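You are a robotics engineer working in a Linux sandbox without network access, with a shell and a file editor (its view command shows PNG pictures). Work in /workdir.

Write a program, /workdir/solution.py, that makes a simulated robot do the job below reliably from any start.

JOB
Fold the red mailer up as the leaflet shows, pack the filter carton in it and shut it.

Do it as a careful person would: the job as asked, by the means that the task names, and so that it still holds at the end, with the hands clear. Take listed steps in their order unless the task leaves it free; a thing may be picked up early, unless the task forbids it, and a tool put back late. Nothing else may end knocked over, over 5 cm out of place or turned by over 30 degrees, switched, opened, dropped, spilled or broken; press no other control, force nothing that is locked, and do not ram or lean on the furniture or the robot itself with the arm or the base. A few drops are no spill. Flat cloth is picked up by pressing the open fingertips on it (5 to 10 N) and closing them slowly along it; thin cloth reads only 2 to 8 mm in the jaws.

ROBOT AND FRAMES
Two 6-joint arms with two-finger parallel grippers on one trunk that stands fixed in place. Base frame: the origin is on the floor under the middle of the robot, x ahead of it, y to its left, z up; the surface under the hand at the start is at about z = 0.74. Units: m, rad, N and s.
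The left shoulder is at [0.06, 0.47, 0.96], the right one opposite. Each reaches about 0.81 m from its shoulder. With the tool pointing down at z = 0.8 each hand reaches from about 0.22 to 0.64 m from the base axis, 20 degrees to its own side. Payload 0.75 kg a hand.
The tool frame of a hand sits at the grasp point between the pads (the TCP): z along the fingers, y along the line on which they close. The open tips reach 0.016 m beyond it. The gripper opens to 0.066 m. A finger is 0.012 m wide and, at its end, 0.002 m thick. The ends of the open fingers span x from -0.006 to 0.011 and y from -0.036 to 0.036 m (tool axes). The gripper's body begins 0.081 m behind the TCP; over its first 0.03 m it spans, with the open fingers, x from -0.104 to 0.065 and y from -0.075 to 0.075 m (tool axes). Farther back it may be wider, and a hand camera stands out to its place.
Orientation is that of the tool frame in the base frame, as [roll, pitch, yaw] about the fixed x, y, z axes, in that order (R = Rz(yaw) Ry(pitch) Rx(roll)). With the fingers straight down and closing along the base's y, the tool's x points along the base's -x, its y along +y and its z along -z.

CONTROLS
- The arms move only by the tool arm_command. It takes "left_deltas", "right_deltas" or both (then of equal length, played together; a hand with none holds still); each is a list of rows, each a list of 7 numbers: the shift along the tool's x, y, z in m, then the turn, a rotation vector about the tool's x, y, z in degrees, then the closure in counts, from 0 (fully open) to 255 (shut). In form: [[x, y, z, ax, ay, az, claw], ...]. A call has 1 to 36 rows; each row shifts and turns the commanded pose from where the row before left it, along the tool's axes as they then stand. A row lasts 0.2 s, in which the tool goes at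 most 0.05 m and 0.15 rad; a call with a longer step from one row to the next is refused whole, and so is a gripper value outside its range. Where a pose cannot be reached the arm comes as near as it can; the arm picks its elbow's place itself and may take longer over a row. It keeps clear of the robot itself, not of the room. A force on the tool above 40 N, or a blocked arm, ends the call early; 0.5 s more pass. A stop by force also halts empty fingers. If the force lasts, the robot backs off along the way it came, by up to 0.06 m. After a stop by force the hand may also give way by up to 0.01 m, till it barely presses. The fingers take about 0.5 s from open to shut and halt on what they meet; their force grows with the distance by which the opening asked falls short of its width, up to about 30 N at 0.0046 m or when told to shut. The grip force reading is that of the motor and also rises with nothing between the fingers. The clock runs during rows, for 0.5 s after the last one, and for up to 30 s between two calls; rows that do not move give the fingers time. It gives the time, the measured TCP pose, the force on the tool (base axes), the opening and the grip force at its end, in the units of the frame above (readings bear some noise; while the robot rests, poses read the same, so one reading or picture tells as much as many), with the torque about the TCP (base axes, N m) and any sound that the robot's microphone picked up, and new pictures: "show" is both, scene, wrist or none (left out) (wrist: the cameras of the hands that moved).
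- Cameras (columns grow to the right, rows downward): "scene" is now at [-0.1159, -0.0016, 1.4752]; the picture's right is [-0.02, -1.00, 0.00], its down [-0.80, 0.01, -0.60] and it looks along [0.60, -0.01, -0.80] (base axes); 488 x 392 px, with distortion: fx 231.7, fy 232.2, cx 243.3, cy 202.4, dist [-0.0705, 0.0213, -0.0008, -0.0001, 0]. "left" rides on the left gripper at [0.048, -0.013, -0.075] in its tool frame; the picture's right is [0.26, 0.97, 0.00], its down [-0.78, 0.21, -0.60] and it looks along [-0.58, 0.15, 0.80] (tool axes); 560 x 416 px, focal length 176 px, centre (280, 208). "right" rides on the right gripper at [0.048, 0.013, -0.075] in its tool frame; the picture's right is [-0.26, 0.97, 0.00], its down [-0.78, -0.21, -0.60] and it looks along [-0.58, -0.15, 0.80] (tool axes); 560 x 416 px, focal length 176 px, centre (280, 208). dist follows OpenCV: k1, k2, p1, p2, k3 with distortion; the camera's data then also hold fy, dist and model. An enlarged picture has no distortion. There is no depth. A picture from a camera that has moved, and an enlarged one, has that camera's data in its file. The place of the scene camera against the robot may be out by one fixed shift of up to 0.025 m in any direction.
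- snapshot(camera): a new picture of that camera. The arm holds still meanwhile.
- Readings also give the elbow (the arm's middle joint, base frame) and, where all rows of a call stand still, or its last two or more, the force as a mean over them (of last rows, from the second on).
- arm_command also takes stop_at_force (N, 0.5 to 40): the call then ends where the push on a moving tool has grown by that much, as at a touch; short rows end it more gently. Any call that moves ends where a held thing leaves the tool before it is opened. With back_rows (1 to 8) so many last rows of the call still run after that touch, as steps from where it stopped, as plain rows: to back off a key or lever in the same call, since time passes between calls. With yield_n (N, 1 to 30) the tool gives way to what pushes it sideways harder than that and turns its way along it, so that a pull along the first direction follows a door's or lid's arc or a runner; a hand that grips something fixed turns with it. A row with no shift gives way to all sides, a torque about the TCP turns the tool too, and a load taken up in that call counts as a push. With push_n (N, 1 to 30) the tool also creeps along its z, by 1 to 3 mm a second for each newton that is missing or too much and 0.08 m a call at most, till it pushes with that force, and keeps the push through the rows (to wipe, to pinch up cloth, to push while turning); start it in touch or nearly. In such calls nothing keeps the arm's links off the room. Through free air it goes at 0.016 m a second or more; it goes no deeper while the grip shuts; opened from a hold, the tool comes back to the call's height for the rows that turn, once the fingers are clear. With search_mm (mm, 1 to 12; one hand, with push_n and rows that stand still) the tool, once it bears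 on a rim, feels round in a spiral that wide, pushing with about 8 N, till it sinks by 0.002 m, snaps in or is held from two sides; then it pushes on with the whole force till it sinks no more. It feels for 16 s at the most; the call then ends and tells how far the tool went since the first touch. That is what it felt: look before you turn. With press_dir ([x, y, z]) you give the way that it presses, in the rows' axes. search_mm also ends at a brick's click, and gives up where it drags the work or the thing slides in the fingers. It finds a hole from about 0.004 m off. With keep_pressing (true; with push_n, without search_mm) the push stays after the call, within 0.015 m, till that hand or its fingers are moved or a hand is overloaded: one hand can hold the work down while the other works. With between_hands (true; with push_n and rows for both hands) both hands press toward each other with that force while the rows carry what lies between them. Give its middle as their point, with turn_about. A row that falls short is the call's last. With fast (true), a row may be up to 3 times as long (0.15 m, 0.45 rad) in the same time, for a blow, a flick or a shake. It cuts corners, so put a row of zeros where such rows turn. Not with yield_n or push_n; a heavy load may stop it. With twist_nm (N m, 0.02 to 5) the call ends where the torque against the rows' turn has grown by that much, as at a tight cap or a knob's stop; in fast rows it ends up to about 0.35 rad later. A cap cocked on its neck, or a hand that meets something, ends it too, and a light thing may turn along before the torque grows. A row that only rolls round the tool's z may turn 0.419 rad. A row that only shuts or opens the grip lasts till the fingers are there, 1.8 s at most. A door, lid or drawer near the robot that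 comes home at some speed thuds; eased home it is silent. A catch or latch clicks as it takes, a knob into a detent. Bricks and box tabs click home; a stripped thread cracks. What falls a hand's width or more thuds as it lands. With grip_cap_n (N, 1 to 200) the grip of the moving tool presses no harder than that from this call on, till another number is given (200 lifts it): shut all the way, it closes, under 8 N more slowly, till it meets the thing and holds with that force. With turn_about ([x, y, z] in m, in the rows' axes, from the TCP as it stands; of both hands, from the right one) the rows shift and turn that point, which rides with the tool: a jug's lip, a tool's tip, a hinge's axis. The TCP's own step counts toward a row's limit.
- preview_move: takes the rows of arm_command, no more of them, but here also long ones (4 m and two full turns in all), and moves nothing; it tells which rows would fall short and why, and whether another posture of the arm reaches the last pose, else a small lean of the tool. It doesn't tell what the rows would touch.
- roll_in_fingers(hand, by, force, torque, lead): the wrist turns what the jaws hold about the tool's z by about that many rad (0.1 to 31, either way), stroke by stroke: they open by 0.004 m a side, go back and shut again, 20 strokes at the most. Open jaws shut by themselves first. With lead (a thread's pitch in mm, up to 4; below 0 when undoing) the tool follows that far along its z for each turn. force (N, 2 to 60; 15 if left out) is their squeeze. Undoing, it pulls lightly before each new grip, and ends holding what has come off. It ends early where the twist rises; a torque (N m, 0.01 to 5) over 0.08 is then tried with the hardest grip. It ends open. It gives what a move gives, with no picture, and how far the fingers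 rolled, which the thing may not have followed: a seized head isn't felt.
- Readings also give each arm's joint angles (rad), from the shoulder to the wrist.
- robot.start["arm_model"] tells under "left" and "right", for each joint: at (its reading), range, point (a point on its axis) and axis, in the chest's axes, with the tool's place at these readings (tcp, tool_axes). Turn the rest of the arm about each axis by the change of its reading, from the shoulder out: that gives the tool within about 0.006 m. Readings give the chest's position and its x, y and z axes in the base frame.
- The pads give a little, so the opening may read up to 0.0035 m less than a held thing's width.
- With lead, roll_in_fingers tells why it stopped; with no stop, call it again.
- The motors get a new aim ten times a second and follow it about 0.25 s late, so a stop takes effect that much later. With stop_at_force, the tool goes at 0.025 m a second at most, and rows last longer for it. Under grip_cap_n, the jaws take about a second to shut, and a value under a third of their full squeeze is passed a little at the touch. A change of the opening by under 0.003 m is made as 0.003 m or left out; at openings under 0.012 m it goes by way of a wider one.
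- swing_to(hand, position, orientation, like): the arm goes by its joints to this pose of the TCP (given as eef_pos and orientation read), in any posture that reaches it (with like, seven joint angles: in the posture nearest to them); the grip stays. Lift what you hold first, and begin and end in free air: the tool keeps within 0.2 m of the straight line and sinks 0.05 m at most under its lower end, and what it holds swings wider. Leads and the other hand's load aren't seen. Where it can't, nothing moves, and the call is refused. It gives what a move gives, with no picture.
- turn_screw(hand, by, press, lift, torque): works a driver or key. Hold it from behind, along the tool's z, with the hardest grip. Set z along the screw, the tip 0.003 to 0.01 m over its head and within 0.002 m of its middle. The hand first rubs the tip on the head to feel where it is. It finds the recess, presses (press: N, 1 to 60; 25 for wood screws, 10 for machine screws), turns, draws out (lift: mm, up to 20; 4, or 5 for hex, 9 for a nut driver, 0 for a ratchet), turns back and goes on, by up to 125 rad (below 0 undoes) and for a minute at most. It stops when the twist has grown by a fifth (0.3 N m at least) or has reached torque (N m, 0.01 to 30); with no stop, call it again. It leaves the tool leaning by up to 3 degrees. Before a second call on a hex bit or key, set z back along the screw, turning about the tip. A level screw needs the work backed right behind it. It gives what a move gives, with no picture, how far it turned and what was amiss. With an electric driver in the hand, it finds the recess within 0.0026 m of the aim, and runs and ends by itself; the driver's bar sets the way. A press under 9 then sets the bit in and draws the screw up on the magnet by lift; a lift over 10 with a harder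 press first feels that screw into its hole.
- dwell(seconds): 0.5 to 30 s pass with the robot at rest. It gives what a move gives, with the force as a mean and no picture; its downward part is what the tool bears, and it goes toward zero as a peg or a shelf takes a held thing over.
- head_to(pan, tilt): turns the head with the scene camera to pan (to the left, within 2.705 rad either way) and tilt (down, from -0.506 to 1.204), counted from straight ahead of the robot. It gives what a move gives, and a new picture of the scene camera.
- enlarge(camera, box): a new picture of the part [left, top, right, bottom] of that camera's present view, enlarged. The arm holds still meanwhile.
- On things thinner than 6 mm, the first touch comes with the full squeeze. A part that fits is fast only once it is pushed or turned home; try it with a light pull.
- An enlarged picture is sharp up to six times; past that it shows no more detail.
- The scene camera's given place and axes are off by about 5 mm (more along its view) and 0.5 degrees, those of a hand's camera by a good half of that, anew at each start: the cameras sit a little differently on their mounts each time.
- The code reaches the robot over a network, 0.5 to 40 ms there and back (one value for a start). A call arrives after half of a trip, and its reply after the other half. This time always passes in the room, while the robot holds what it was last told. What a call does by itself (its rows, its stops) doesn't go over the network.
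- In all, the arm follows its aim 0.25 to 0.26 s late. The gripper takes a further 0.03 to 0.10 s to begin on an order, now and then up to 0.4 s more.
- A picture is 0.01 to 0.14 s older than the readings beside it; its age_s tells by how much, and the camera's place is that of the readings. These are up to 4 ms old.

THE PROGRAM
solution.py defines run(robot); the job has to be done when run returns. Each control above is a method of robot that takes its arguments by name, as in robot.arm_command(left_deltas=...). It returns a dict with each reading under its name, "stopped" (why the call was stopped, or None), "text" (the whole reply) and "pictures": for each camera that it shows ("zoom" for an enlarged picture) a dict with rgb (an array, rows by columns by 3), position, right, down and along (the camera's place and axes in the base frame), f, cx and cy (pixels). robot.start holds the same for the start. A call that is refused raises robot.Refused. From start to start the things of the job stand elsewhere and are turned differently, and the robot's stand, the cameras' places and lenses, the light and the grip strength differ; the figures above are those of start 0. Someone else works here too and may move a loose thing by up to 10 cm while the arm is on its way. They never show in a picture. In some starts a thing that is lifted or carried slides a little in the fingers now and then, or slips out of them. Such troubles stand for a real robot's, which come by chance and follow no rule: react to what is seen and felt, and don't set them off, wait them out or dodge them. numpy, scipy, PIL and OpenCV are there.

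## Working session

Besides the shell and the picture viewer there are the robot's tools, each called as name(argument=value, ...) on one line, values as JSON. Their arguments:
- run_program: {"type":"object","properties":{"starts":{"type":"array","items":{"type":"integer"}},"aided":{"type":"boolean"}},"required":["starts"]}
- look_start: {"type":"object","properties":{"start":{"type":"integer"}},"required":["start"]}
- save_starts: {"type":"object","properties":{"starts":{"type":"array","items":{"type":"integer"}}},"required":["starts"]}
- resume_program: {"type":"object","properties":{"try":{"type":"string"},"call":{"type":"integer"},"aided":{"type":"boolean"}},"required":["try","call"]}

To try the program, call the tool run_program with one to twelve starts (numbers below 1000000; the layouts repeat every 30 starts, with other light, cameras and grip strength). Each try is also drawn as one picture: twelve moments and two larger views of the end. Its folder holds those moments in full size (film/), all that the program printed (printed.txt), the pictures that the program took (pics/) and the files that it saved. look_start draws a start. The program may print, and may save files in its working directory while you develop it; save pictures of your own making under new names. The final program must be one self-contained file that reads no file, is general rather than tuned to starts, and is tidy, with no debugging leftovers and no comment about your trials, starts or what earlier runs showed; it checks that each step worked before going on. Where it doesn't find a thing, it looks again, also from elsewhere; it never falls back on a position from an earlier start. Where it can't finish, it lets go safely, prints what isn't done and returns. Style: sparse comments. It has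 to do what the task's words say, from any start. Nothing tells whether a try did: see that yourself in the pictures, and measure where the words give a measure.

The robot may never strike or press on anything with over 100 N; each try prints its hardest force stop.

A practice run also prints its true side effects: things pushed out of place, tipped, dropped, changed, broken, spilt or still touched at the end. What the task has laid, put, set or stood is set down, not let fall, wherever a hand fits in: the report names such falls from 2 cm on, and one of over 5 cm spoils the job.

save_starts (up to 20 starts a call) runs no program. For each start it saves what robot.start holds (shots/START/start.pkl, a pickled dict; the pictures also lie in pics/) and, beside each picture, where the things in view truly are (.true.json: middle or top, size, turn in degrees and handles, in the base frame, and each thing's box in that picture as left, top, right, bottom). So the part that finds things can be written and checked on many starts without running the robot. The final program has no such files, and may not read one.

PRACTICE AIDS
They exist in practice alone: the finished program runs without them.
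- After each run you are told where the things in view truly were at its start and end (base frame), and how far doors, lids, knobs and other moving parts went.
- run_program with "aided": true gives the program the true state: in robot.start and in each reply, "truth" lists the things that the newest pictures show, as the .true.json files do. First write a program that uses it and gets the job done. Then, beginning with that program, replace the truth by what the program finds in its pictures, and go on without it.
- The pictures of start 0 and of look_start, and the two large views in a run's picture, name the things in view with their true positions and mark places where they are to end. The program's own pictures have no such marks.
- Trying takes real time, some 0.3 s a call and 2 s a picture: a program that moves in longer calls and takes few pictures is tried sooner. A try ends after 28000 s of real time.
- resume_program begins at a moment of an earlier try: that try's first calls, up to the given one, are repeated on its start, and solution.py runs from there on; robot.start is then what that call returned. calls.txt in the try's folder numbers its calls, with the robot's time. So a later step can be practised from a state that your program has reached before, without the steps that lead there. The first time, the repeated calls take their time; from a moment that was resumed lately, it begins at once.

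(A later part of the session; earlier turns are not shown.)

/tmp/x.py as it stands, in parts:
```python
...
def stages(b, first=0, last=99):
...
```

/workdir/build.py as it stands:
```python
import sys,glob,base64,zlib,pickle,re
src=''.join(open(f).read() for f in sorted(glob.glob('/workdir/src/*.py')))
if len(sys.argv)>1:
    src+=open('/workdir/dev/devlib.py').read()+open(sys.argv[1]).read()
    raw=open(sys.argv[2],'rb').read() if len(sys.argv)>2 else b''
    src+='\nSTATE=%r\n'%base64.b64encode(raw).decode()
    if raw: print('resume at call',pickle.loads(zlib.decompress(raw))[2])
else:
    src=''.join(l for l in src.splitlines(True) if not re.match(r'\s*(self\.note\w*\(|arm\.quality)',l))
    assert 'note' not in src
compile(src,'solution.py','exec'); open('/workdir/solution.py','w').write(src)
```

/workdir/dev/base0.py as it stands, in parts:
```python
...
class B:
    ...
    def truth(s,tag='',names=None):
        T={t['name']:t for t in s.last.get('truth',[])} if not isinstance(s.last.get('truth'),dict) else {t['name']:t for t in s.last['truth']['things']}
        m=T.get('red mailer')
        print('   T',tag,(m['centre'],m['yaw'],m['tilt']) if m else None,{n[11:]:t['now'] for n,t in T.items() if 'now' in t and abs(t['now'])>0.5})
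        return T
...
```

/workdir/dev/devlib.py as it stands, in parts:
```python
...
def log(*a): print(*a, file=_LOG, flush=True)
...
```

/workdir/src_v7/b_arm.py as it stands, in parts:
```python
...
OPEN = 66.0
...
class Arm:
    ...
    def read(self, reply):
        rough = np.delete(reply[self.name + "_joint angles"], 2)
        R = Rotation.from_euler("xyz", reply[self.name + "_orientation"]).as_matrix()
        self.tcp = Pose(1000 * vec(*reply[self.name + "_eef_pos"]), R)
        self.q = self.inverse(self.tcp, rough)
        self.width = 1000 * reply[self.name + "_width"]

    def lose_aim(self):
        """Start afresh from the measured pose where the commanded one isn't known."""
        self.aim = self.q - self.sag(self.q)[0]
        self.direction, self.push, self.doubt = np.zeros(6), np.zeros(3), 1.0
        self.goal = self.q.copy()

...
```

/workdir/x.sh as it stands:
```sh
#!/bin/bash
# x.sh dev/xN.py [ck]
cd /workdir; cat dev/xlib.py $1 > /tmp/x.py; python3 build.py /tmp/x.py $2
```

resume_program(try="067_start73", call=308, aided=true)

```text
start 73: the program ran to its end; ended at 801 s after 49 calls; force stops 0; side effects: none; picture: runs/080_start73/film.png
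truly, at the start (base frame, m): red mailer middle [0.401, -0.014, 0.741], turned 135.0 degrees; filter carton middle [0.397, -0.32, 0.754], turned 63.0 degrees; red mailer inside top [0.398, -0.017, 0.743], turned 135.0 degrees; red mailer right outer wall middle [0.319, 0.067, 0.741], turned to -0.0 degrees (shut 90.0, open 0.0); red mailer right wall top middle [0.298, 0.088, 0.741], turned to -0.0 degrees (shut 90.0, open 0.0); red mailer right front ear middle [0.378, 0.116, 0.741], turned to -0.0 degrees (shut 90.0, open 0.0); red mailer right inner wall middle [0.277, 0.108, 0.741], turned to -0.0 degrees (shut 90.0, open 0.0); red mailer right back ear middle [0.271, 0.007, 0.741], turned to 0.0 degrees (shut 90.0, open 0.0); red mailer front wall middle [0.455, 0.042, 0.741], turned to 0.0 degrees (shut 90.0, open 0.0); red mailer back wall middle [0.346, -0.07, 0.741], turned to -0.0 degrees (shut 90.0, open 0.0); red mailer right lid wing middle [0.224, -0.057, 0.741], turned to -0.0 degrees (shut 90.0, open 0.0); red mailer lid middle [0.293, -0.124, 0.741], turned to -0.0 degrees (shut 90.0, open 0.0); red mailer left outer wall middle [0.483, -0.095, 0.741], turned to -0.0 degrees (shut 90.0, open 0.0); red mailer left front ear middle [0.531, -0.034, 0.741], turned to -0.0 degrees (shut 90.0, open 0.0); red mailer left back ear middle [0.424, -0.144, 0.741], turned to 0.0 degrees (shut 90.0, open 0.0); red mailer left lid wing middle [0.361, -0.192, 0.741], turned to 0.0 degrees (shut 90.0, open 0.0)
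truly, at the end (base frame, m): red mailer middle [0.394, 0.017, 0.741], turned -87.0 degrees; filter carton middle [0.402, 0.019, 0.757], turned 3.0 degrees; red mailer inside top [0.398, 0.017, 0.743], turned -87.0 degrees; red mailer left lid wing middle [0.441, 0.115, 0.845], turned to 7.6 degrees (shut 90.0, open 0.0); red mailer left wall top middle [0.39, 0.102, 0.795], turned to 83.8 degrees (shut 90.0, open 0.0); red mailer left front ear middle [0.36, 0.101, 0.767], turned to 89.4 degrees (shut 90.0, open 0.0); red mailer left outer wall middle [0.389, 0.106, 0.768], turned to 89.5 degrees (shut 90.0, open 0.0); red mailer right lid wing middle [0.452, -0.076, 0.845], turned to 0.3 degrees (shut 90.0, open 0.0); red mailer left inner wall middle [0.39, 0.099, 0.77], turned to 95.4 degrees (shut 90.0, open 0.0); red mailer right wall top middle [0.397, -0.068, 0.795], turned to 83.7 degrees (shut 90.0, open 0.0); red mailer right front ear middle [0.368, -0.069, 0.767], turned to 89.4 degrees (shut 90.0, open 0.0); red mailer right outer wall middle [0.398, -0.071, 0.768], turned to 89.5 degrees (shut 90.0, open 0.0); red mailer right inner wall middle [0.397, -0.064, 0.77], turned to 95.4 degrees (shut 90.0, open 0.0); hair towel middle [0.476, 0.476, 0.763], its own corners [[0.456, 0.467, 0.745], [0.582, 0.379, 0.748], [0.567, 0.56, 0.745], [0.365, 0.612, 0.745]], 33% lying open; red mailer right back ear middle [0.427, -0.066, 0.767], turned to 89.4 degrees (shut 90.0, open 0.0); red mailer tuck flap middle [0.445, 0.02, 0.916], turned to 15.1 degrees (shut 90.0, open 0.0)
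truly, parts that move: red mailer right outer wall turns from 90 (shut) to 0 (open) degrees: -0 at the start, -0 to 89.5 on the way, 89.5 at the end; red mailer right wall top turns from 90 (shut) to 0 (open) degrees: -0 at the start, -0 to 83.7 on the way, 83.7 at the end; red mailer right front ear turns from 90 (shut) to 0 (open) degrees: -0 at the start, -0 to 89.4 on the way, 89.4 at the end; red mailer right inner wall turns from 90 (shut) to 0 (open) degrees: -0 at the start, -0 to 95.5 on the way, 95.4 at the end; red mailer right back ear turns from 90 (shut) to 0 (open) degrees: 0 at the start, 0 to 89.4 on the way, 89.4 at the end; red mailer front wall turns from 90 (shut) to 0 (open) degrees: 0 at the start, 0 to 89.3 on the way, 89 at the end; red mailer back wall turns from 90 (shut) to 0 (open) degrees: -0 at the start, -0 to 89.3 on the way, 89 at the end; red mailer right lid wing turns from 90 (shut) to 0 (open) degrees: -0 at the start, -0 to 0.3 on the way, 0.3 at the end
Broke off trying to pack the carton: stopped in row 13 (right hand): the held thing left the tool; INJECTED
stages done; robot s 798.1
```

```bash
cd /workdir && cut -c1-200 $(ls -d runs/* | tail -1)/log.txt | tail -n +9 | head -60
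```

```text
   JUMP 317 filter carton [0.523, -0.273, 0.754] 91.0 -> [0.525, -0.272, 0.772] 91.0 0 hands [[0.2961, 0.3094, 0.9549], [0.5218, -0.2686, 0.7863]]
   JUMP 318 filter carton [0.525, -0.272, 0.772] 91.0 -> [0.436, -0.26, 0.774] 2.0 14 hands [[0.2961, 0.3094, 0.9549], [0.4316, -0.2496, 0.7891]]
INJECT 13 16 [([0.367, -0.061, 0.811], 2.0, 2)]
   JUMP 320 filter carton [0.436, -0.26, 0.774] 2.0 -> [0.367, -0.061, 0.811] 2.0 2 hands [[0.2961, 0.3094, 0.9549], [0.3613, -0.0422, 0.8583]]
   STOPPED 320 stopped in row 13 (right hand): the held thing left the tool;  [296.1 309.4 954.9] [361.3 -42.2 858.3]
[320] stopped: stopped in row 13 (right hand): the held thing left the tool; INJECTED  | d[-0.1 -1. ] 1 z1 t0 
[323] t746 SEEN [403.8  13.1] -89 h0.83 front=90 back=89 tuck=15 Louter=90 Lwing=8 Router=90 | off[-0.1 -0.9] 0.7 
[324] carton in the box 1.33 [60.1  3.6  2.7] 95 [1]  | d[-0.1 -0.9] 1 z1 t0 
[324] == to pack the carton  | d[-0.1 -0.9] 1 z1 t0 
[325] carton in the box 1.34 [60.1  3.6  2.7] 95 [1]  | d[-0.1 -0.9] 1 z1 t0 
[326] CARTON [372.1 -64.2] 2 s2.04 h0.64 off[-1.2 -0.6] 0.1
[328] CARTON [372.3 -64.4] 2 s0.00 h0.50 off[-1.4 -0.4] -0.4
[330] took r [ 80.3 -33.3  67.6] err[ 3.7  0.2 -3.1] rot[-0.  -0.2 -0.4] F[ 4.7 -2.   2. ] w50.5 | d[-0.1  0.1] 1 z1 t0 
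   JUMP 331 filter carton [0.368, -0.061, 0.811] 2.0 -> [0.368, -0.058, 0.828] 2.0 2 hands [[0.296, 0.3094, 0.9549], [0.3661, -0.052, 0.8414]]
   JUMP 332 filter carton [0.368, -0.058, 0.828] 2.0 -> [0.501, -0.267, 0.827] 2.0 3 hands [[0.296, 0.3094, 0.9549], [0.4997, -0.263, 0.8399]]
   JUMP 333 filter carton [0.501, -0.267, 0.827] 2.0 -> [0.501, -0.27, 0.767] 3.0 2 hands [[0.296, 0.3094, 0.9549], [0.4993, -0.2648, 0.7808]]
[334] down r [292.7  95.   13.2] err[ 2.3  0.4 -1.8] rot[-0.2 -0.2 -0.2] F[ 2.9 -4.   1.1] w50.5 | d[-0.1  0.1] 1 z1 t0 
[337] t769 SEEN [403.9  13.1] -89 h0.96 front=90 back=89 tuck=15 Louter=90 Lwing=8 Router=90 | off[-0.1  0. ] 0.6 
[338] carton in the box 0.38 [ 49.5 -21.2   2.7] 71 []  | d[-0.1  0. ] 1 z1 t0 
[338] == to pack the carton  | d[-0.1  0. ] 1 z1 t0 
[339] carton in the box 0.38 [ 49.4 -23.7   2.7] 77 []  | d[-0.1  0. ] 1 z1 t0 
[341] CARTON [ 507.  -273.4] 2 s2.03 h0.69 off[1.  0.5] 0.8
[341] grips [93. 96. 88. 86.]  | d[-0.1  0. ] 1 z1 t0 
[343] CARTON [ 507.2 -273.7] 2 s0.00 h0.56 off[0.9 0.9] 0.8
[345] took r [290.6  95.6  13.7] err[ 1.7 -0.6 -1.3] rot[-0.1  0.1 -0.3] F[ 1.1 -1.2  5. ] w49.0 | d[-0.1  0. ] 1 z1 t0 
   JUMP 346 filter carton [0.504, -0.269, 0.754] 3.0 -> [0.505, -0.268, 0.771] 3.0 0 hands [[0.2959, 0.3094, 0.9549], [0.5057, -0.2702, 0.7866]]
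   JUMP 347 filter carton [0.505, -0.268, 0.771] 3.0 -> [0.437, -0.259, 0.772] 2.0 14 hands [[0.2959, 0.3094, 0.9549], [0.4326, -0.2575, 0.7882]]
   JUMP 348 filter carton [0.437, -0.259, 0.772] 2.0 -> [0.363, 0.017, 0.841] 2.0 14 hands [[0.2959, 0.3094, 0.9549], [0.3582, 0.0186, 0.8581]]
[348] over r [ -0.  -36.3 100.5] err[-0.  -0.6 -0.4] rot[-0.2  0.1  0.3] F[ 6.7 -3.6 -0.7] w49.0 | d[-0.1  0. ] 1 z1 t0 
   JUMP 350 filter carton [0.363, 0.017, 0.841] 2.0 -> [0.383, 0.017, 0.811] 2.0 14 hands [[0.2959, 0.3094, 0.9549], [0.3777, 0.0193, 0.8287]]
[350] entering r [  0.3 -16.5  71.1] err[0.3 2.5 1.2] rot[-0.1  0.  -0.1] F[ 6.1 -3.3  0.9] w49.0 | d[-0.1  0. ] 1 z1 t0 
   JUMP 351 filter carton [0.383, 0.017, 0.811] 2.0 -> [0.399, 0.019, 0.773] 2.0 14 hands [[0.2959, 0.3094, 0.9549], [0.3941, 0.0208, 0.7906]]
[352] down r [-0.4  3.8 24.6] err[-0.4  2.2  1.3] rot[0.3 0.3 0.1] F[ 6.5 -4.   3.9] w49.0 | d[-0.1 -1. ] 1 z1 t0 lid=-2
[356] t798 SEEN [397.9  13.4] -88 h0.90 front=89 back=88 tuck=15 Louter=90 Lwing=8 Router=90 | off[0.2 0. ] 0.8 
[357] carton in the box 2.06 [-2.2  7.6  2.7] 88 []  | d[0.2 0. ] 1 z1 t0 
== checkpoint 7 at call 357, t=798.1
END [0.402, 0.019, 0.757] 3.0 0
done: calls 357 real 149
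```

```bash
cd /workdir && cat > dev/x44.py <<'E'
def experiment(b):
    for arm in b.arms: arm.read(b.robot.start); arm.lose_aim(); arm.gap = OPEN
    stages(b, 1, 1)
    c = b.robot.truth['filter carton']; log('END', c['centre'], c['yaw'], c['tilt'])
E
./x.sh dev/x44.py runs/079_start130/ck_0.pkl
```

```text
resume at call 27
```

resume_program(try="078_start130", call=47, aided=true)

```text
start 130: the program ran to its end; ended at 145 s after 30 calls; force stops 0; side effects: none; picture: runs/081_start130/film.png
truly, at the start (base frame, m): red mailer middle [0.38, 0.038, 0.741], turned -65.0 degrees; filter carton middle [0.49, -0.276, 0.754], turned -47.0 degrees; red mailer inside top [0.383, 0.04, 0.743], turned -65.0 degrees; red mailer left outer wall middle [0.33, 0.142, 0.741], turned to -0.0 degrees (shut 90.0, open 0.0); red mailer left wall top middle [0.317, 0.169, 0.741], turned to -0.0 degrees (shut 90.0, open 0.0); red mailer left front ear middle [0.264, 0.102, 0.741], turned to -0.0 degrees (shut 90.0, open 0.0); red mailer left back ear middle [0.403, 0.168, 0.741], turned to 0.0 degrees (shut 90.0, open 0.0); red mailer front wall middle [0.309, 0.005, 0.741], turned to 0.0 degrees (shut 90.0, open 0.0); red mailer left inner wall middle [0.305, 0.195, 0.741], turned to -0.0 degrees (shut 90.0, open 0.0); red mailer back wall middle [0.45, 0.072, 0.741], turned to -0.0 degrees (shut 90.0, open 0.0); red mailer left lid wing middle [0.478, 0.192, 0.741], turned to 0.0 degrees (shut 90.0, open 0.0); red mailer right front ear middle [0.357, -0.092, 0.741], turned to -0.0 degrees (shut 90.0, open 0.0); red mailer right inner wall middle [0.454, -0.119, 0.741], turned to -0.0 degrees (shut 90.0, open 0.0); red mailer lid middle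 [0.519, 0.105, 0.741], turned to -0.0 degrees (shut 90.0, open 0.0); red mailer right wall top middle [0.442, -0.093, 0.741], turned to -0.0 degrees (shut 90.0, open 0.0); red mailer right outer wall middle [0.429, -0.066, 0.741], turned to -0.0 degrees (shut 90.0, open 0.0)
truly, at the end (base frame, m): red mailer middle [0.38, 0.038, 0.741], turned -65.0 degrees; filter carton middle [0.524, -0.279, 0.754], turned 90.0 degrees; red mailer inside top [0.383, 0.04, 0.743], turned -65.0 degrees; red mailer left inner wall middle [0.305, 0.195, 0.741], turned to -0.0 degrees (shut 90.0, open 0.0); red mailer left wall top middle [0.317, 0.169, 0.741], turned to -0.0 degrees (shut 90.0, open 0.0); red mailer left outer wall middle [0.33, 0.142, 0.741], turned to -0.0 degrees (shut 90.0, open 0.0); red mailer left back ear middle [0.403, 0.168, 0.741], turned to 0.0 degrees (shut 90.0, open 0.0); red mailer left front ear middle [0.264, 0.102, 0.741], turned to -0.0 degrees (shut 90.0, open 0.0); hair towel middle [0.426, 0.476, 0.763], its own corners [[0.406, 0.467, 0.745], [0.532, 0.379, 0.748], [0.517, 0.56, 0.745], [0.315, 0.612, 0.745]], 33% lying open; red mailer left lid wing middle [0.478, 0.192, 0.741], turned to 0.0 degrees (shut 90.0, open 0.0); red mailer right front ear middle [0.357, -0.092, 0.741], turned to -0.0 degrees (shut 90.0, open 0.0); red mailer right inner wall middle [0.454, -0.119, 0.741], turned to -0.0 degrees (shut 90.0, open 0.0); red mailer right wall top middle [0.442, -0.093, 0.741], turned to -0.0 degrees (shut 90.0, open 0.0); red mailer back wall middle [0.45, 0.072, 0.741], turned to -0.0 degrees (shut 90.0, open 0.0); red mailer right outer wall middle [0.429, -0.066, 0.741], turned to -0.0 degrees (shut 90.0, open 0.0); red mailer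 lid middle [0.519, 0.105, 0.741], turned to -0.0 degrees (shut 90.0, open 0.0)
truly, parts that move: red mailer left outer wall turns from 90 (shut) to 0 (open) degrees: -0 at the start, -0 to -0 on the way, -0 at the end; red mailer left wall top turns from 90 (shut) to 0 (open) degrees: -0 at the start, -0 to -0 on the way, -0 at the end; red mailer left front ear turns from 90 (shut) to 0 (open) degrees: -0 at the start, -0 to -0 on the way, -0 at the end; red mailer left back ear turns from 90 (shut) to 0 (open) degrees: 0 at the start, 0 to 0 on the way, 0 at the end; red mailer front wall turns from 90 (shut) to 0 (open) degrees: 0 at the start, 0 to 0 on the way, 0 at the end; red mailer left inner wall turns from 90 (shut) to 0 (open) degrees: -0 at the start, -0 to -0 on the way, -0 at the end; red mailer back wall turns from 90 (shut) to 0 (open) degrees: -0 at the start, -0 to -0 on the way, -0 at the end; red mailer left lid wing turns from 90 (shut) to 0 (open) degrees: 0 at the start, 0 to 0 on the way, 0 at the end
stages done; robot s 144.4
```

```bash
cd /workdir && cut -c1-200 $(ls -d runs/* | tail -1)/log.txt | head -60
```

```text
#### stage 1 make room
[29] CARTON [ 547. -221.] -48 s1.98 h0.66 off[2.8 5.9] 0.4
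[29] == to set the carton aside  | d[-0.  0.] -0 z1 t0 
[31] CARTON [ 547.9 -221.2] -48 s0.00 h0.49 off[2.1 5.3] 0.1
[33] took r [313.2  41.4  13.7] err[ 2.2  1.3 -1.3] rot[ 0.2 -0.1 -0.4] F[-0.2 -4.2  1.2] w49.9 | d[-0.  0.] -0 z1 t0 
   JUMP 34 filter carton [0.553, -0.224, 0.754] -48.0 -> [0.552, -0.224, 0.766] -47.0 0 hands [[0.3002, 0.2895, 0.965], [0.5451, -0.2276, 0.783]]
   JUMP 35 filter carton [0.552, -0.224, 0.766] -47.0 -> [0.508, -0.278, 0.767] -47.0 0 hands [[0.3002, 0.2895, 0.965], [0.5022, -0.2812, 0.7831]]
   JUMP 37 filter carton [0.507, -0.277, 0.766] -47.0 -> [0.508, -0.279, 0.754] -48.0 0 hands [[0.3003, 0.2895, 0.9651], [0.5018, -0.2827, 0.7706]]
[37] down r [343.1 -22.8  14.3] err[ 1.1 -2.  -0.7] rot[-0.  -0.1 -0.2] F[-0.1 -5.2  2.2] w49.9 | d[-0.  0.] -0 z1 t0 
[41] t121 SEEN [376.5  43.3] -65 h0.87  | off[0.8 2.3] 0.0 
[43] CARTON [ 502.5 -274.3] -47 s2.02 h0.80 off[2.5 4.3] 0.4
[43] == to set the carton aside  | d[0.8 2.3] 0 z1 t0 
[43] grips [128.  95. 106. 112.]  | d[0.8 2.3] 0 z1 t0 
[45] CARTON [ 503.  -274.2] -48 s0.00 h0.54 off[2.2 3.9] 0.8
[47] took r [341.7 -21.5  14. ] err[ 0.6 -1.2 -1. ] rot[-0.1  0.1  0.2] F[0.7 0.3 7.2] w49.0 | d[0.8 2.3] 0 z1 t0 
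   JUMP 48 filter carton [0.507, -0.277, 0.754] -47.0 -> [0.508, -0.278, 0.767] -47.0 0 hands [[0.298, 0.29, 0.9563], [0.5081, -0.2767, 0.7832]]
   JUMP 49 filter carton [0.508, -0.278, 0.767] -47.0 -> [0.44, -0.269, 0.772] 89.0 0 hands [[0.2978, 0.2902, 0.9562], [0.4396, -0.2676, 0.7883]]
   JUMP 50 filter carton [0.44, -0.269, 0.772] 89.0 -> [0.525, -0.278, 0.771] 89.0 0 hands [[0.2977, 0.2902, 0.9561], [0.524, -0.277, 0.788]]
   JUMP 52 filter carton [0.526, -0.278, 0.767] 90.0 -> [0.525, -0.279, 0.755] 90.0 0 hands [[0.2977, 0.2902, 0.956], [0.5238, -0.2778, 0.7713]]
[52] down r [350.7  -1.1  14.8] err[-0.6 -0.9 -0.2] rot[0.1 0.1 0.1] F[0.8 1.9 1.2] w49.0 | d[0.8 2.3] 0 z1 t0 
[55] t144 SEEN [376.8  43.4] -65 h0.86  | off[0.7 2. ] 0.0 
[57] CARTON [ 518.7 -273.9] 89 s2.11 h0.78 off[ 0.8 -4.7] 1.1
== checkpoint 1 at call 57, t=144.4
END [0.524, -0.279, 0.754] 90.0 0
done: calls 57 real 72
```

```bash
cd /workdir && python3 - <<'E'
import re,glob,ast,numpy as np
for f in sorted(glob.glob('runs/*/log.txt')):
    for l in open(f):
        m=re.match(r'\s+JUMP (\d+) (red mailer|filter carton) (\[.*?\]) (\S+) -> (\[.*?\]) (\S+) (\S+) hands (.*)',l)
        if not m: continue
        a,b,h=map(lambda s:np.array(ast.literal_eval(s)),(m[3],m[5],m[8]))
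        d=np.linalg.norm(h-b,axis=1).min()
        if m[2]=='filter carton' and abs(a[2]-b[2])<0.002 and b[2]<0.756 and np.linalg.norm(a-b)>0.02 or m[2]=='red mailer' and h[:,2].min()>0.83 and np.linalg.norm(a-b)>0.025:
            print(f[5:-8],m[1],m[2],a,m[4],b,m[6],'%.0f mm'%(1000*np.linalg.norm(a-b)),'hand %.0f'%(1000*d))
E
grep -h "Broke off" runs/*/printed.txt | cut -c1-110 | sort | uniq -c | sort -rn | head -20
```

```text
054_start2 42 filter carton [ 0.406 -0.267  0.754] 60.0 [ 0.331 -0.265  0.754] 63.0 75 mm hand 104
054_start23 42 filter carton [ 0.327 -0.247  0.754] -48.0 [ 0.299 -0.218  0.754] -47.0 40 mm hand 132
054_start9 286 filter carton [ 0.502 -0.257  0.754] 96.0 [ 0.483 -0.178  0.754] 90.0 81 mm hand 86
054_start9 300 red mailer [0.325 0.026 0.741] -138.0 [0.296 0.126 0.742] -119.0 104 mm hand 170
056_start11 290 filter carton [ 0.524 -0.281  0.754] 91.0 [ 0.525 -0.23   0.754] 91.0 51 mm hand 80
067_start61 30 filter carton [ 0.298 -0.257  0.754] 150.0 [ 0.326 -0.239  0.754] 146.0 33 mm hand 68
067_start66 30 filter carton [ 0.343 -0.255  0.754] 91.0 [ 0.267 -0.236  0.754] 94.0 78 mm hand 100
      5 Broke off trying to set the carton aside: the right arm cannot reach where it has to go
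      4 Broke off trying to set the carton aside: the carton was moved
      3 Broke off trying to pack the carton: stopped in row 13 (right hand): the held thing left the tool; INJECTED
      2 Broke off trying to shut the lid: the right arm cannot reach where it has to go
      2 Broke off trying to fold the front wall up: stopped in row 2 (right hand): the force on the tool passed its li
      2 Broke off trying to fold the front wall up: stopped in row 1 (right hand): the force on the tool passed its li
      1 Broke off trying to set the carton aside: the carton is not between the fingers
      1 Broke off trying to pack the carton: stopped in row 9 (right hand): the held thing left the tool; INJECTED
      1 Broke off trying to pack the carton: stopped in row 4 (right hand): the held thing left the tool; INJECTED
      1 Broke off trying to pack the carton: stopped in row 16 (right hand): the held thing left the tool; INJECTED
      1 Broke off trying to pack the carton: stopped in row 14 (right hand): the held thing left the tool; INJECTED
      1 Broke off trying to get under the lid: stopped in row 11 (left hand): the force on the tool passed its limit a
      1 Broke off trying to fold the front wall up: stopped in row 4 (left hand): the arm was blocked; the commanded p
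```

```bash
cd /workdir && grep -l "shut the lid: the right arm cannot" runs/*/printed.txt; for f in $(grep -l "shut the lid: the right arm cannot" runs/*/printed.txt); do cat $f | cut -c1-200; done; python3 build.py; awk 'length>120{print FILENAME": "FNR": "$0}' solution.py; python3 dev/ends.py 078 -1; cat dev/ends.py | head -30
```

```text
runs/065_start22/printed.txt
Broke off trying to shut the lid: the right arm cannot reach where it has to go
Broke off trying to shut the lid: the right arm cannot reach where it has to go
GAVE UP 9 shut the lid the robot did not manage to shut the lid
import sys,glob,os
from PIL import Image,ImageDraw
sys.path.insert(0,'/workdir/dev'); from mont import mont
run=sys.argv[1]; idx=int(sys.argv[2]) if len(sys.argv)>2 else -1; ims=[]
for d in sorted(glob.glob(f'/workdir/runs/{run}_start*')):
    f=sorted(glob.glob(d+'/pics/*_zoom.png'))[idx]
    im=Image.open(f).convert('RGB'); w,h=im.size
    im=im.crop((w*.08,h*.1,w*.92,h*.95)).resize((360,292),Image.LANCZOS); ImageDraw.Draw(im).text((4,4),d.split('start')[-1],fill='white'); ims.append(im)
mont(ims,4,out=f'/workdir/pics/ends{idx}.png')
```

View /workdir/pics/ends-1.png

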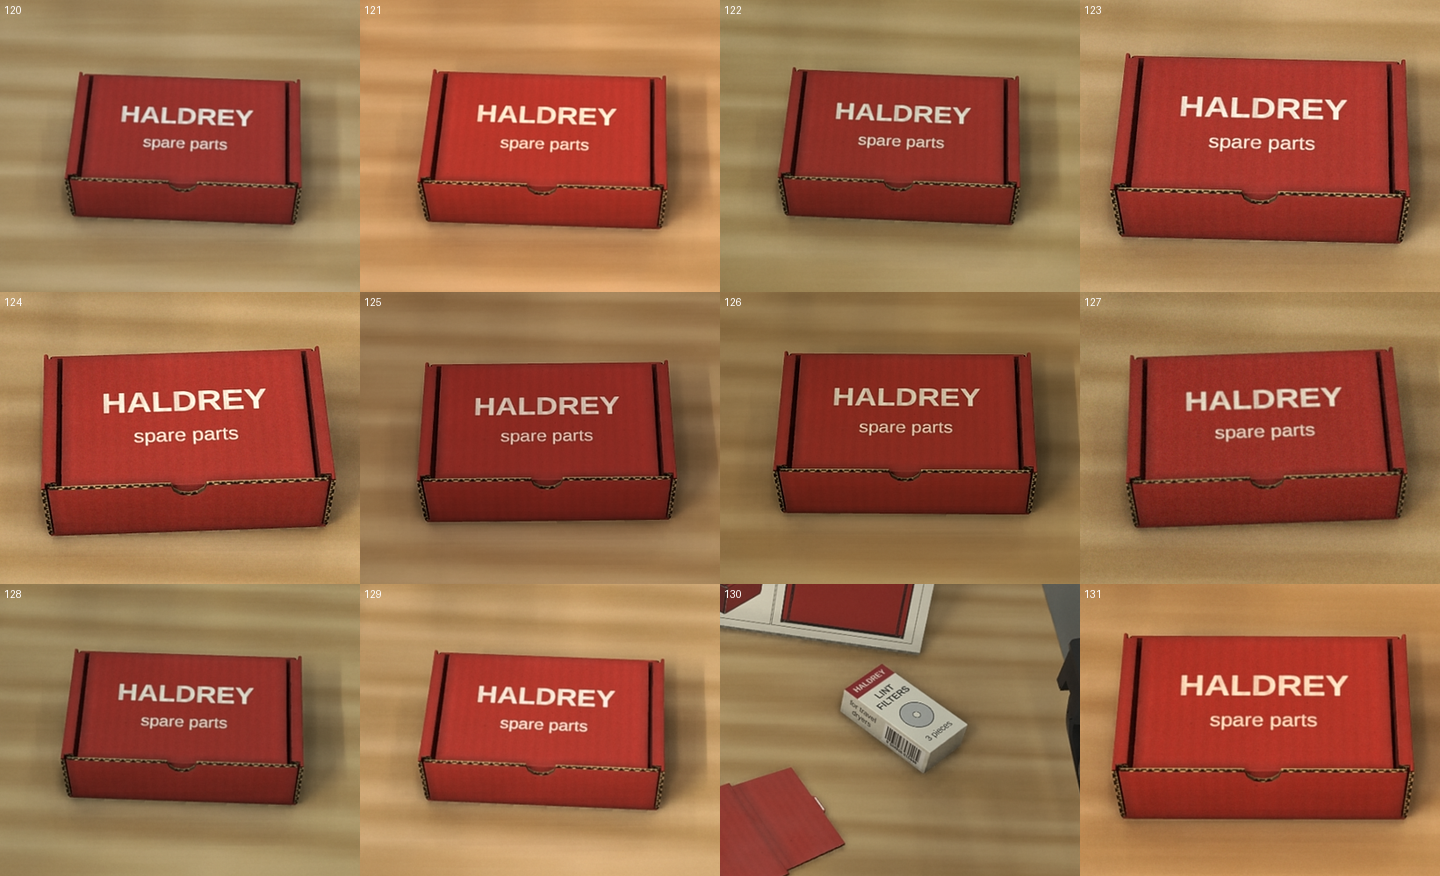

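```bash
cd /workdir && cut -c1-190 runs/065_start22/log.txt | tail -32; diff <(sed -n '/def backstop/,/^class Job/p' runs/065_start22/solution.py) <(sed -n '/def backstop/,$p' src/i_lid.py) | head -50
```

```text
[363] stop l [-9.9 56.9 34.8] err[ 0.1 -0.1 -1.2] rot[-0.   0.1  0.1] F[-3.5 -4.6  2.1] w0.0 | d[ 1.8 -0.8] 1 z1 t0 
   JUMP 365 red mailer [0.387, 0.008, 0.741] -88.0 -> [0.353, 0.006, 0.741] -89.0 0 hands [[0.4404, 0.031, 0.7789], [0.3577, 0.0065, 0.8618]]
   JUMP 365 filter carton [0.393, 0.01, 0.757] 1.0 -> [0.362, 0.009, 0.757] 1.0 0 hands [[0.4404, 0.031, 0.7789], [0.3577, 0.0065, 0.8618]]
[365] lid (50, 116, 18, 8, 32, 3) r [  3.4 -23.6 103.3] err[ 3.4  2.8 -4.2] rot[-0.2 -0.7  0.2] F[-7.1  4.9 -0.8] w46.3 | d[  2.9 -34.9] -0 z1 t0 lid=17 tuck=66
   JUMP 366 red mailer [0.353, 0.006, 0.741] -89.0 -> [0.339, 0.006, 0.741] -88.0 0 hands [[0.4403, 0.0309, 0.7788], [0.3451, 0.0068, 0.8436]]
   JUMP 366 filter carton [0.362, 0.009, 0.757] 1.0 -> [0.348, 0.009, 0.757] 2.0 0 hands [[0.4403, 0.0309, 0.7788], [0.3451, 0.0068, 0.8436]]
[366] lid (62, 116, 28, 5, 32, 3) r [  2.3 -33.1  87.9] err[ 2.3  2.1 -1.1] rot[-0.3  0.  -0.4] F[-2.   1.6  2. ] w46.3 | d[  2.6 -48.9] 1 z1 t0 lid=19
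[367] lid (71, 114, 34, 5, 32, 3) r [  1.8 -35.5  77. ] err[1.8 3.3 3.1] rot[-0.1  0.3 -0.6] F[-0.2 -0.3  7.4] w47.8 | d[  1.6 -49.8] 1 z1 t0 lid=26 tuck=67
[367] stop l [-7.  55.  34.2] err[ 3.  -2.  -1.8] rot[ 0.1 -0.1  0.1] F[-1.1 -2.1  2.1] w0.0 | d[  1.6 -49.8] 1 z1 t0 
[368] lid (72, None, 15, 5, 38, 3) r [  1.  -28.5  74.3] err[1.  1.9 0.6] rot[0.4 0.  0.2] F[ 6.8 -3.7  3.4] w38.9 | d[  1.4 -54.8] 2 z1 t0 lid=13 tuck=78
[369] lid (74, None, 5, 5, 60, 3) r [  2.1 -40.7  71.3] err[ 2.1  2.  -2.4] rot[ 0.2 -0.1  0.1] F[ 6.1 -3.9  1.5] w60.2 | d[  2.4 -56.9] 2 z1 t0 lid=15 tuck=73
[371] lid (82, None, 2, 5, 60, 3) r [  1.3 -40.4  69.3] err[1.3 4.7 3.3] rot[ 0.6  0.3 -0.3] F[ 6.7 -3.3  6.7] w60.7 | d[  2.4 -56.9] 3 z1 t0 tuck=77
[372] lid (92, None, 0, 5, 60, 5) r [  1.1 -39.4  63.3] err[1.1 6.7 8.1] rot[1.3 0.5 0.1] F[ 7.6 -3.3 10.7] w61.2 | d[  3.4 -57.9] 3 z1 t0 lid=14 tuck=94
[373] dwelt r [  0.8 -39.3  63.3] err[0.8 6.9 8.1] rot[1.  0.2 0.1] F[ 3.6 -0.1 13.3] w61.2 | d[  2.4 -57.9] 3 z1 t0 
[374] lid (92, None, 0, 5, 60, 0) r [  0.8 -39.3  63.4] err[0.8 6.8 8.3] rot[0.9 0.3 0.1] F[ 3.8 -2.2  7.4] w61.2 | d[  2.4 -57.9] 3 z1 t0 
   STOPPED 375 stopped in row 5 (right hand): the held thing left the tool; t [463.9  78.6 827.9] [343.8  10.2 842.5]
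[376] lid (90, None, 0, 5, 60, 0, 25) r [  1.9 -43.1  81.4] err[ 1.9  3.1 -1.1] rot[ 0.  -0.3 -0.3] F[-4.1  2.5 -2. ] w60.0 | d[  3.3 -60.9] 3 z1 t0 lid=12 tuck=66
[380] t928 SEEN [314.4  -3.1] -84 h0.78 front=90 back=86 tuck=63 Louter=90 Lwing=91 Router=90 Rwing=92 | off[-0.4 22.7] 0.5 TRUE back=90 TRUE lid=9 TRUE tuck=52
   JUMP 383 red mailer [0.319, 0.004, 0.741] -84.0 -> [0.331, 0.006, 0.741] -82.0 0 hands [[0.2877, 0.3053, 0.9482], [0.2446, -0.0428, 0.7976]]
[384] gripped r [ 37.7 -53.6  36.1] err[-2.3 -2.2  0.8] rot[0.3 0.2 0.2] F[-2.4 -0.6  4.1] w6.0 | d[-1.3 34.8] 2 z1 t0 back=90 lid=23 tuck=104
   JUMP 385 red mailer [0.331, 0.006, 0.741] -82.0 -> [0.427, 0.016, 0.741] -85.0 0 hands [[0.2875, 0.3053, 0.9483], [0.3381, -0.0243, 0.7969]]
   JUMP 385 filter carton [0.34, 0.009, 0.757] 7.0 -> [0.436, 0.019, 0.757] 3.0 0 hands [[0.2875, 0.3053, 0.9483], [0.3381, -0.0243, 0.7969]]
[385] steered r [28.6 41.  37.1] err[-0.4  1.6  1.7] rot[ 0.5 -0.   0.2] F[ 5.4 -6.3  3.6] w0.5 | d[ -1.9 131.3] -1 z1 t0 lid=22 tuck=103
[387] t940 SEEN [446.8  12. ] -85 h0.62 front=90 back=93 lid=4 tuck=62 Louter=90 Lwing=90 Router=90 Rwing=92 | off[-0.2 -1. ] 0.5 TRUE lid=14 TRUE tuck=66
[389] t944 SEEN [446.5  12.4] 95 h0.85 front=90 back=93 lid=7 tuck=64 Louter=89 Lwing=91 Router=91 Rwing=93 | off[-0.3  0.8] -179.6 TRUE lid=14
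[389] stopped: the right arm cannot reach where it has to go  | d[-0.3  0.8] -180 z1 t0 lid=14 tuck=66
[392] t955 SEEN [446.7  12.7] 95 h0.79 front=90 back=94 lid=6 tuck=65 Louter=89 Lwing=93 Router=91 Rwing=95 | off[-0.6  0.9] -179.6 TRUE back=90 TRUE lid=14 TRUE Rwing=89
[392] stopped: the right arm cannot reach where it has to go  | d[-0.6  0.9] -180 z1 t0 
[393] t955 SEEN [446.6  12.7] 95 h0.75 front=90 back=94 lid=6 tuck=65 Louter=89 Lwing=94 Router=91 Rwing=98 | off[-0.6  0.9] -179.6 TRUE back=90 TRUE lid=14 TRUE Lwing=90 TRUE Rwing=89
GAVE UP the robot did not manage to shut the lid
== checkpoint fail at call 393, t=954.6
done: calls 393 real 102
27,28c27,28
<         self.reach({arm: self.on_lid(0, tuck, 0, 28, 44, 0, 10).pose}, 44, back=20, up=0)
<         self.follow_lid((2, tuck + 6, 0, 26, 44, 1), (8, 80, 0, 22, 44, 3), (16, 100, 0, 18, 44, 4),
---
>         self.reach({arm: self.on_lid(0, tuck, 0, 31, 44, 0, 10).pose}, 44, back=20, up=0)
>         self.follow_lid((2, tuck + 6, 0, 27, 44, 1), (8, 80, 0, 22, 44, 3), (16, 100, 0, 18, 44, 4),
50c50
<         self.follow_lid((82, None, 2, 5, 60, 3), (92, None, 0, 5, 60, 5))
---
>         self.follow_lid((82, None, 2, 5, 60, 3), (93, None, 0, 5, 60, 7))
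56,60d55
< 
< 
< # ---------------------------------------------------------------- the job
< 
< class Job(Packer):
```

```bash
cd /workdir && diff <(sed -n '/    def views/,/    def watch_mailer/p' runs/065_start22/solution.py) <(sed -n '/    def views/,/    def watch_mailer/p' src/e_bench.py); sed -n '/^def experiment/,/^STATE/p' runs/065_start22/solution.py | cut -c1-200 | head -30; head -12 runs/065_start22/log.txt | cut -c1-190
```

```text
15,17c15,17
<     def framing(self):
<         """The middle and the radius of a picture that shows the whole mailer."""
<         local = self.eye.inv()(self.body())
---
>     def framing(self, points):
>         """The middle and the radius of a picture that shows all of the points."""
>         local = self.eye.inv()(points)
21c21
<     def locate(self, view, angles, turns):
---
>     def locate(self, view, angles):
23c23
<         _, pose = search_mailer(view, angles, self.mailer.p, self.mailer.yaw + turns, 130)
---
>         _, pose = search_mailer(view, angles, self.mailer.p, self.mailer.yaw + np.arange(-50, 51, 5), 130)
26a27,34
>     def study(self, view, guesses, creases):
>         sight = best_of(self.locate(view, angles) for angles in guesses)
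>         sight = fit_mailer(view, sight.pose, sight.angles, self.loose, (5, 3, 2))
>         for crease in creases:
>             sight = scan_crease(view, sight, crease, self.loose)
>         self.note_sight(sight)
>         return sight
> 
29,35c37,42
<         turns = np.arange(-40, 41, 5)
<         for view in self.views(*self.framing()):
<             sight = best_of(self.locate(view, angles, turns) for angles in (self.angles, before) if angles)
<             sight = fit_mailer(view, sight.pose, sight.angles, self.loose, (5, 3, 2))
<             for crease in creases:
<                 sight = scan_crease(view, sight, crease, self.loose)
<             self.note_sight(sight)
---
>         guesses = [self.angles] + ([before] if before else [])
>         for view in self.views(*self.framing(self.body())):
>             sight = self.study(view, guesses, creases)
>             points = surface(sight.pose, sight.angles)
>             if not view.covers(points):
>                 sight = self.study(self.zoom(*self.framing(points)), guesses, creases)
39c46
<             turns, creases = np.arange(-180, 180, 5), [*creases, *(c for c in self.loose if c not in creases)]
---
>             guesses, creases = [*guesses, sight.angles], [*creases, *(c for c in self.loose if c not in creases)]
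def experiment(b):
    plain = Job.on_lid; seen = []
    def on_lid(b, *s):
        if s[0] >= 50 and 71 not in seen: w = plain(b, s[0], 82, *s[2:4], 46, *s[5:])
        else: w = plain(b, *s)
        seen.append(s[0]); return w
    Job.on_lid = on_lid
    stages(b, 9, 9)

STATE='eJzt2ml4E9X+B/CkG21FNpFN1FwBWYTSfXFhoiiDlqJAL5uUkrbTJiFN2mRiKYsgXCjoVEEGZRVUlCsqCmjZmQpYVFBAQSibllKWslOQHf5ntiQ0aYr3Pv/nvvl+XtBM5sw5v/M7y8xEJwTNMoVqJJ3G8Z24YLstw8byfbkgC5PN8lwDvcGea2eyeWPAFJ6cN
#### stage 9 shut the lid
[351] == to shut the lid  | d[-0.2 -0.8] 1 z1 t0 
[357] lid (2, np.float64(61.802781119129556), 0, 26, 44, 1) r [ -0.5  45.2 172.1] err[-0.5  0.5 -0.3] rot[ 0.1  0.2 -0.1] F[-1.4  2.3  3.2] w43.7 | d[-0.2 -0.8] 1 z1 t0 lid=1 tuck=66
[358] lid (8, 80, 0, 22, 44, 3) r [  0.1  28.8 155.2] err[ 0.1 -1.4 -3.2] rot[-0.4 -0.3  0.2] F[-2.4  2.2  4.3] w43.7 | d[ 0.8 -0.8] 1 z1 t0 back=90 lid=7 tuck=85
[359] lid (16, 100, 0, 18, 44, 4) r [  1.3  19.7 139.3] err[ 1.3  0.9 -0.6] rot[ 0.1 -0.3  0.1] F[0.  0.  4.7] w43.9 | d[ 1.8 -0.8] 1 z1 t0 lid=13 tuck=104
[360] lid (16, 100, 0, 18, 32, 4) r [  2.4  13.7 137.9] err[ 2.4  0.9 -2. ] rot[ 0.2 -0.4  0.1] F[-7.8  7.8  1.9] w32.9 | d[ 1.8 -0.8] 1 z2 t0 back=92 tuck=107
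[361] lid (24, 112, 0, 15, 32, 4) r [  1.8   7.7 130.5] err[1.8 1.9 4.9] rot[0.6 0.5 0.3] F[ 5.2 -2.5  5.2] w33.1 | d[ 1.8 -0.8] 1 z1 t0 lid=18 tuck=111
[362] lid (35, 116, 5, 12, 32, 4) r [  1.8  -3.7 118.3] err[1.8 1.  6.1] rot[0.4 0.3 0.2] F[-5.1  4.9  5.4] w33.4 | d[ 1.8 -0.8] 1 z1 t0 lid=29 tuck=114
[363] stop l [-9.9 56.9 34.8] err[ 0.1 -0.1 -1.2] rot[-0.   0.1  0.1] F[-3.5 -4.6  2.1] w0.0 | d[ 1.8 -0.8] 1 z1 t0 
   JUMP 365 red mailer [0.387, 0.008, 0.741] -88.0 -> [0.353, 0.006, 0.741] -89.0 0 hands [[0.4404, 0.031, 0.7789], [0.3577, 0.0065, 0.8618]]
   JUMP 365 filter carton [0.393, 0.01, 0.757] 1.0 -> [0.362, 0.009, 0.757] 1.0 0 hands [[0.4404, 0.031, 0.7789], [0.3577, 0.0065, 0.8618]]
[365] lid (50, 116, 18, 8, 32, 3) r [  3.4 -23.6 103.3] err[ 3.4  2.8 -4.2] rot[-0.2 -0.7  0.2] F[-7.1  4.9 -0.8] w46.3 | d[  2.9 -34.9] -0 z1 t0 lid=17 tuck=66
```

```bash
cd /workdir && python3 build.py && python3 -c "import solution" && cp solution.py clean_v8.py && cp -r src src_v8; grep -c "note\|truth\|INJECT" solution.py
```

```text
0
```

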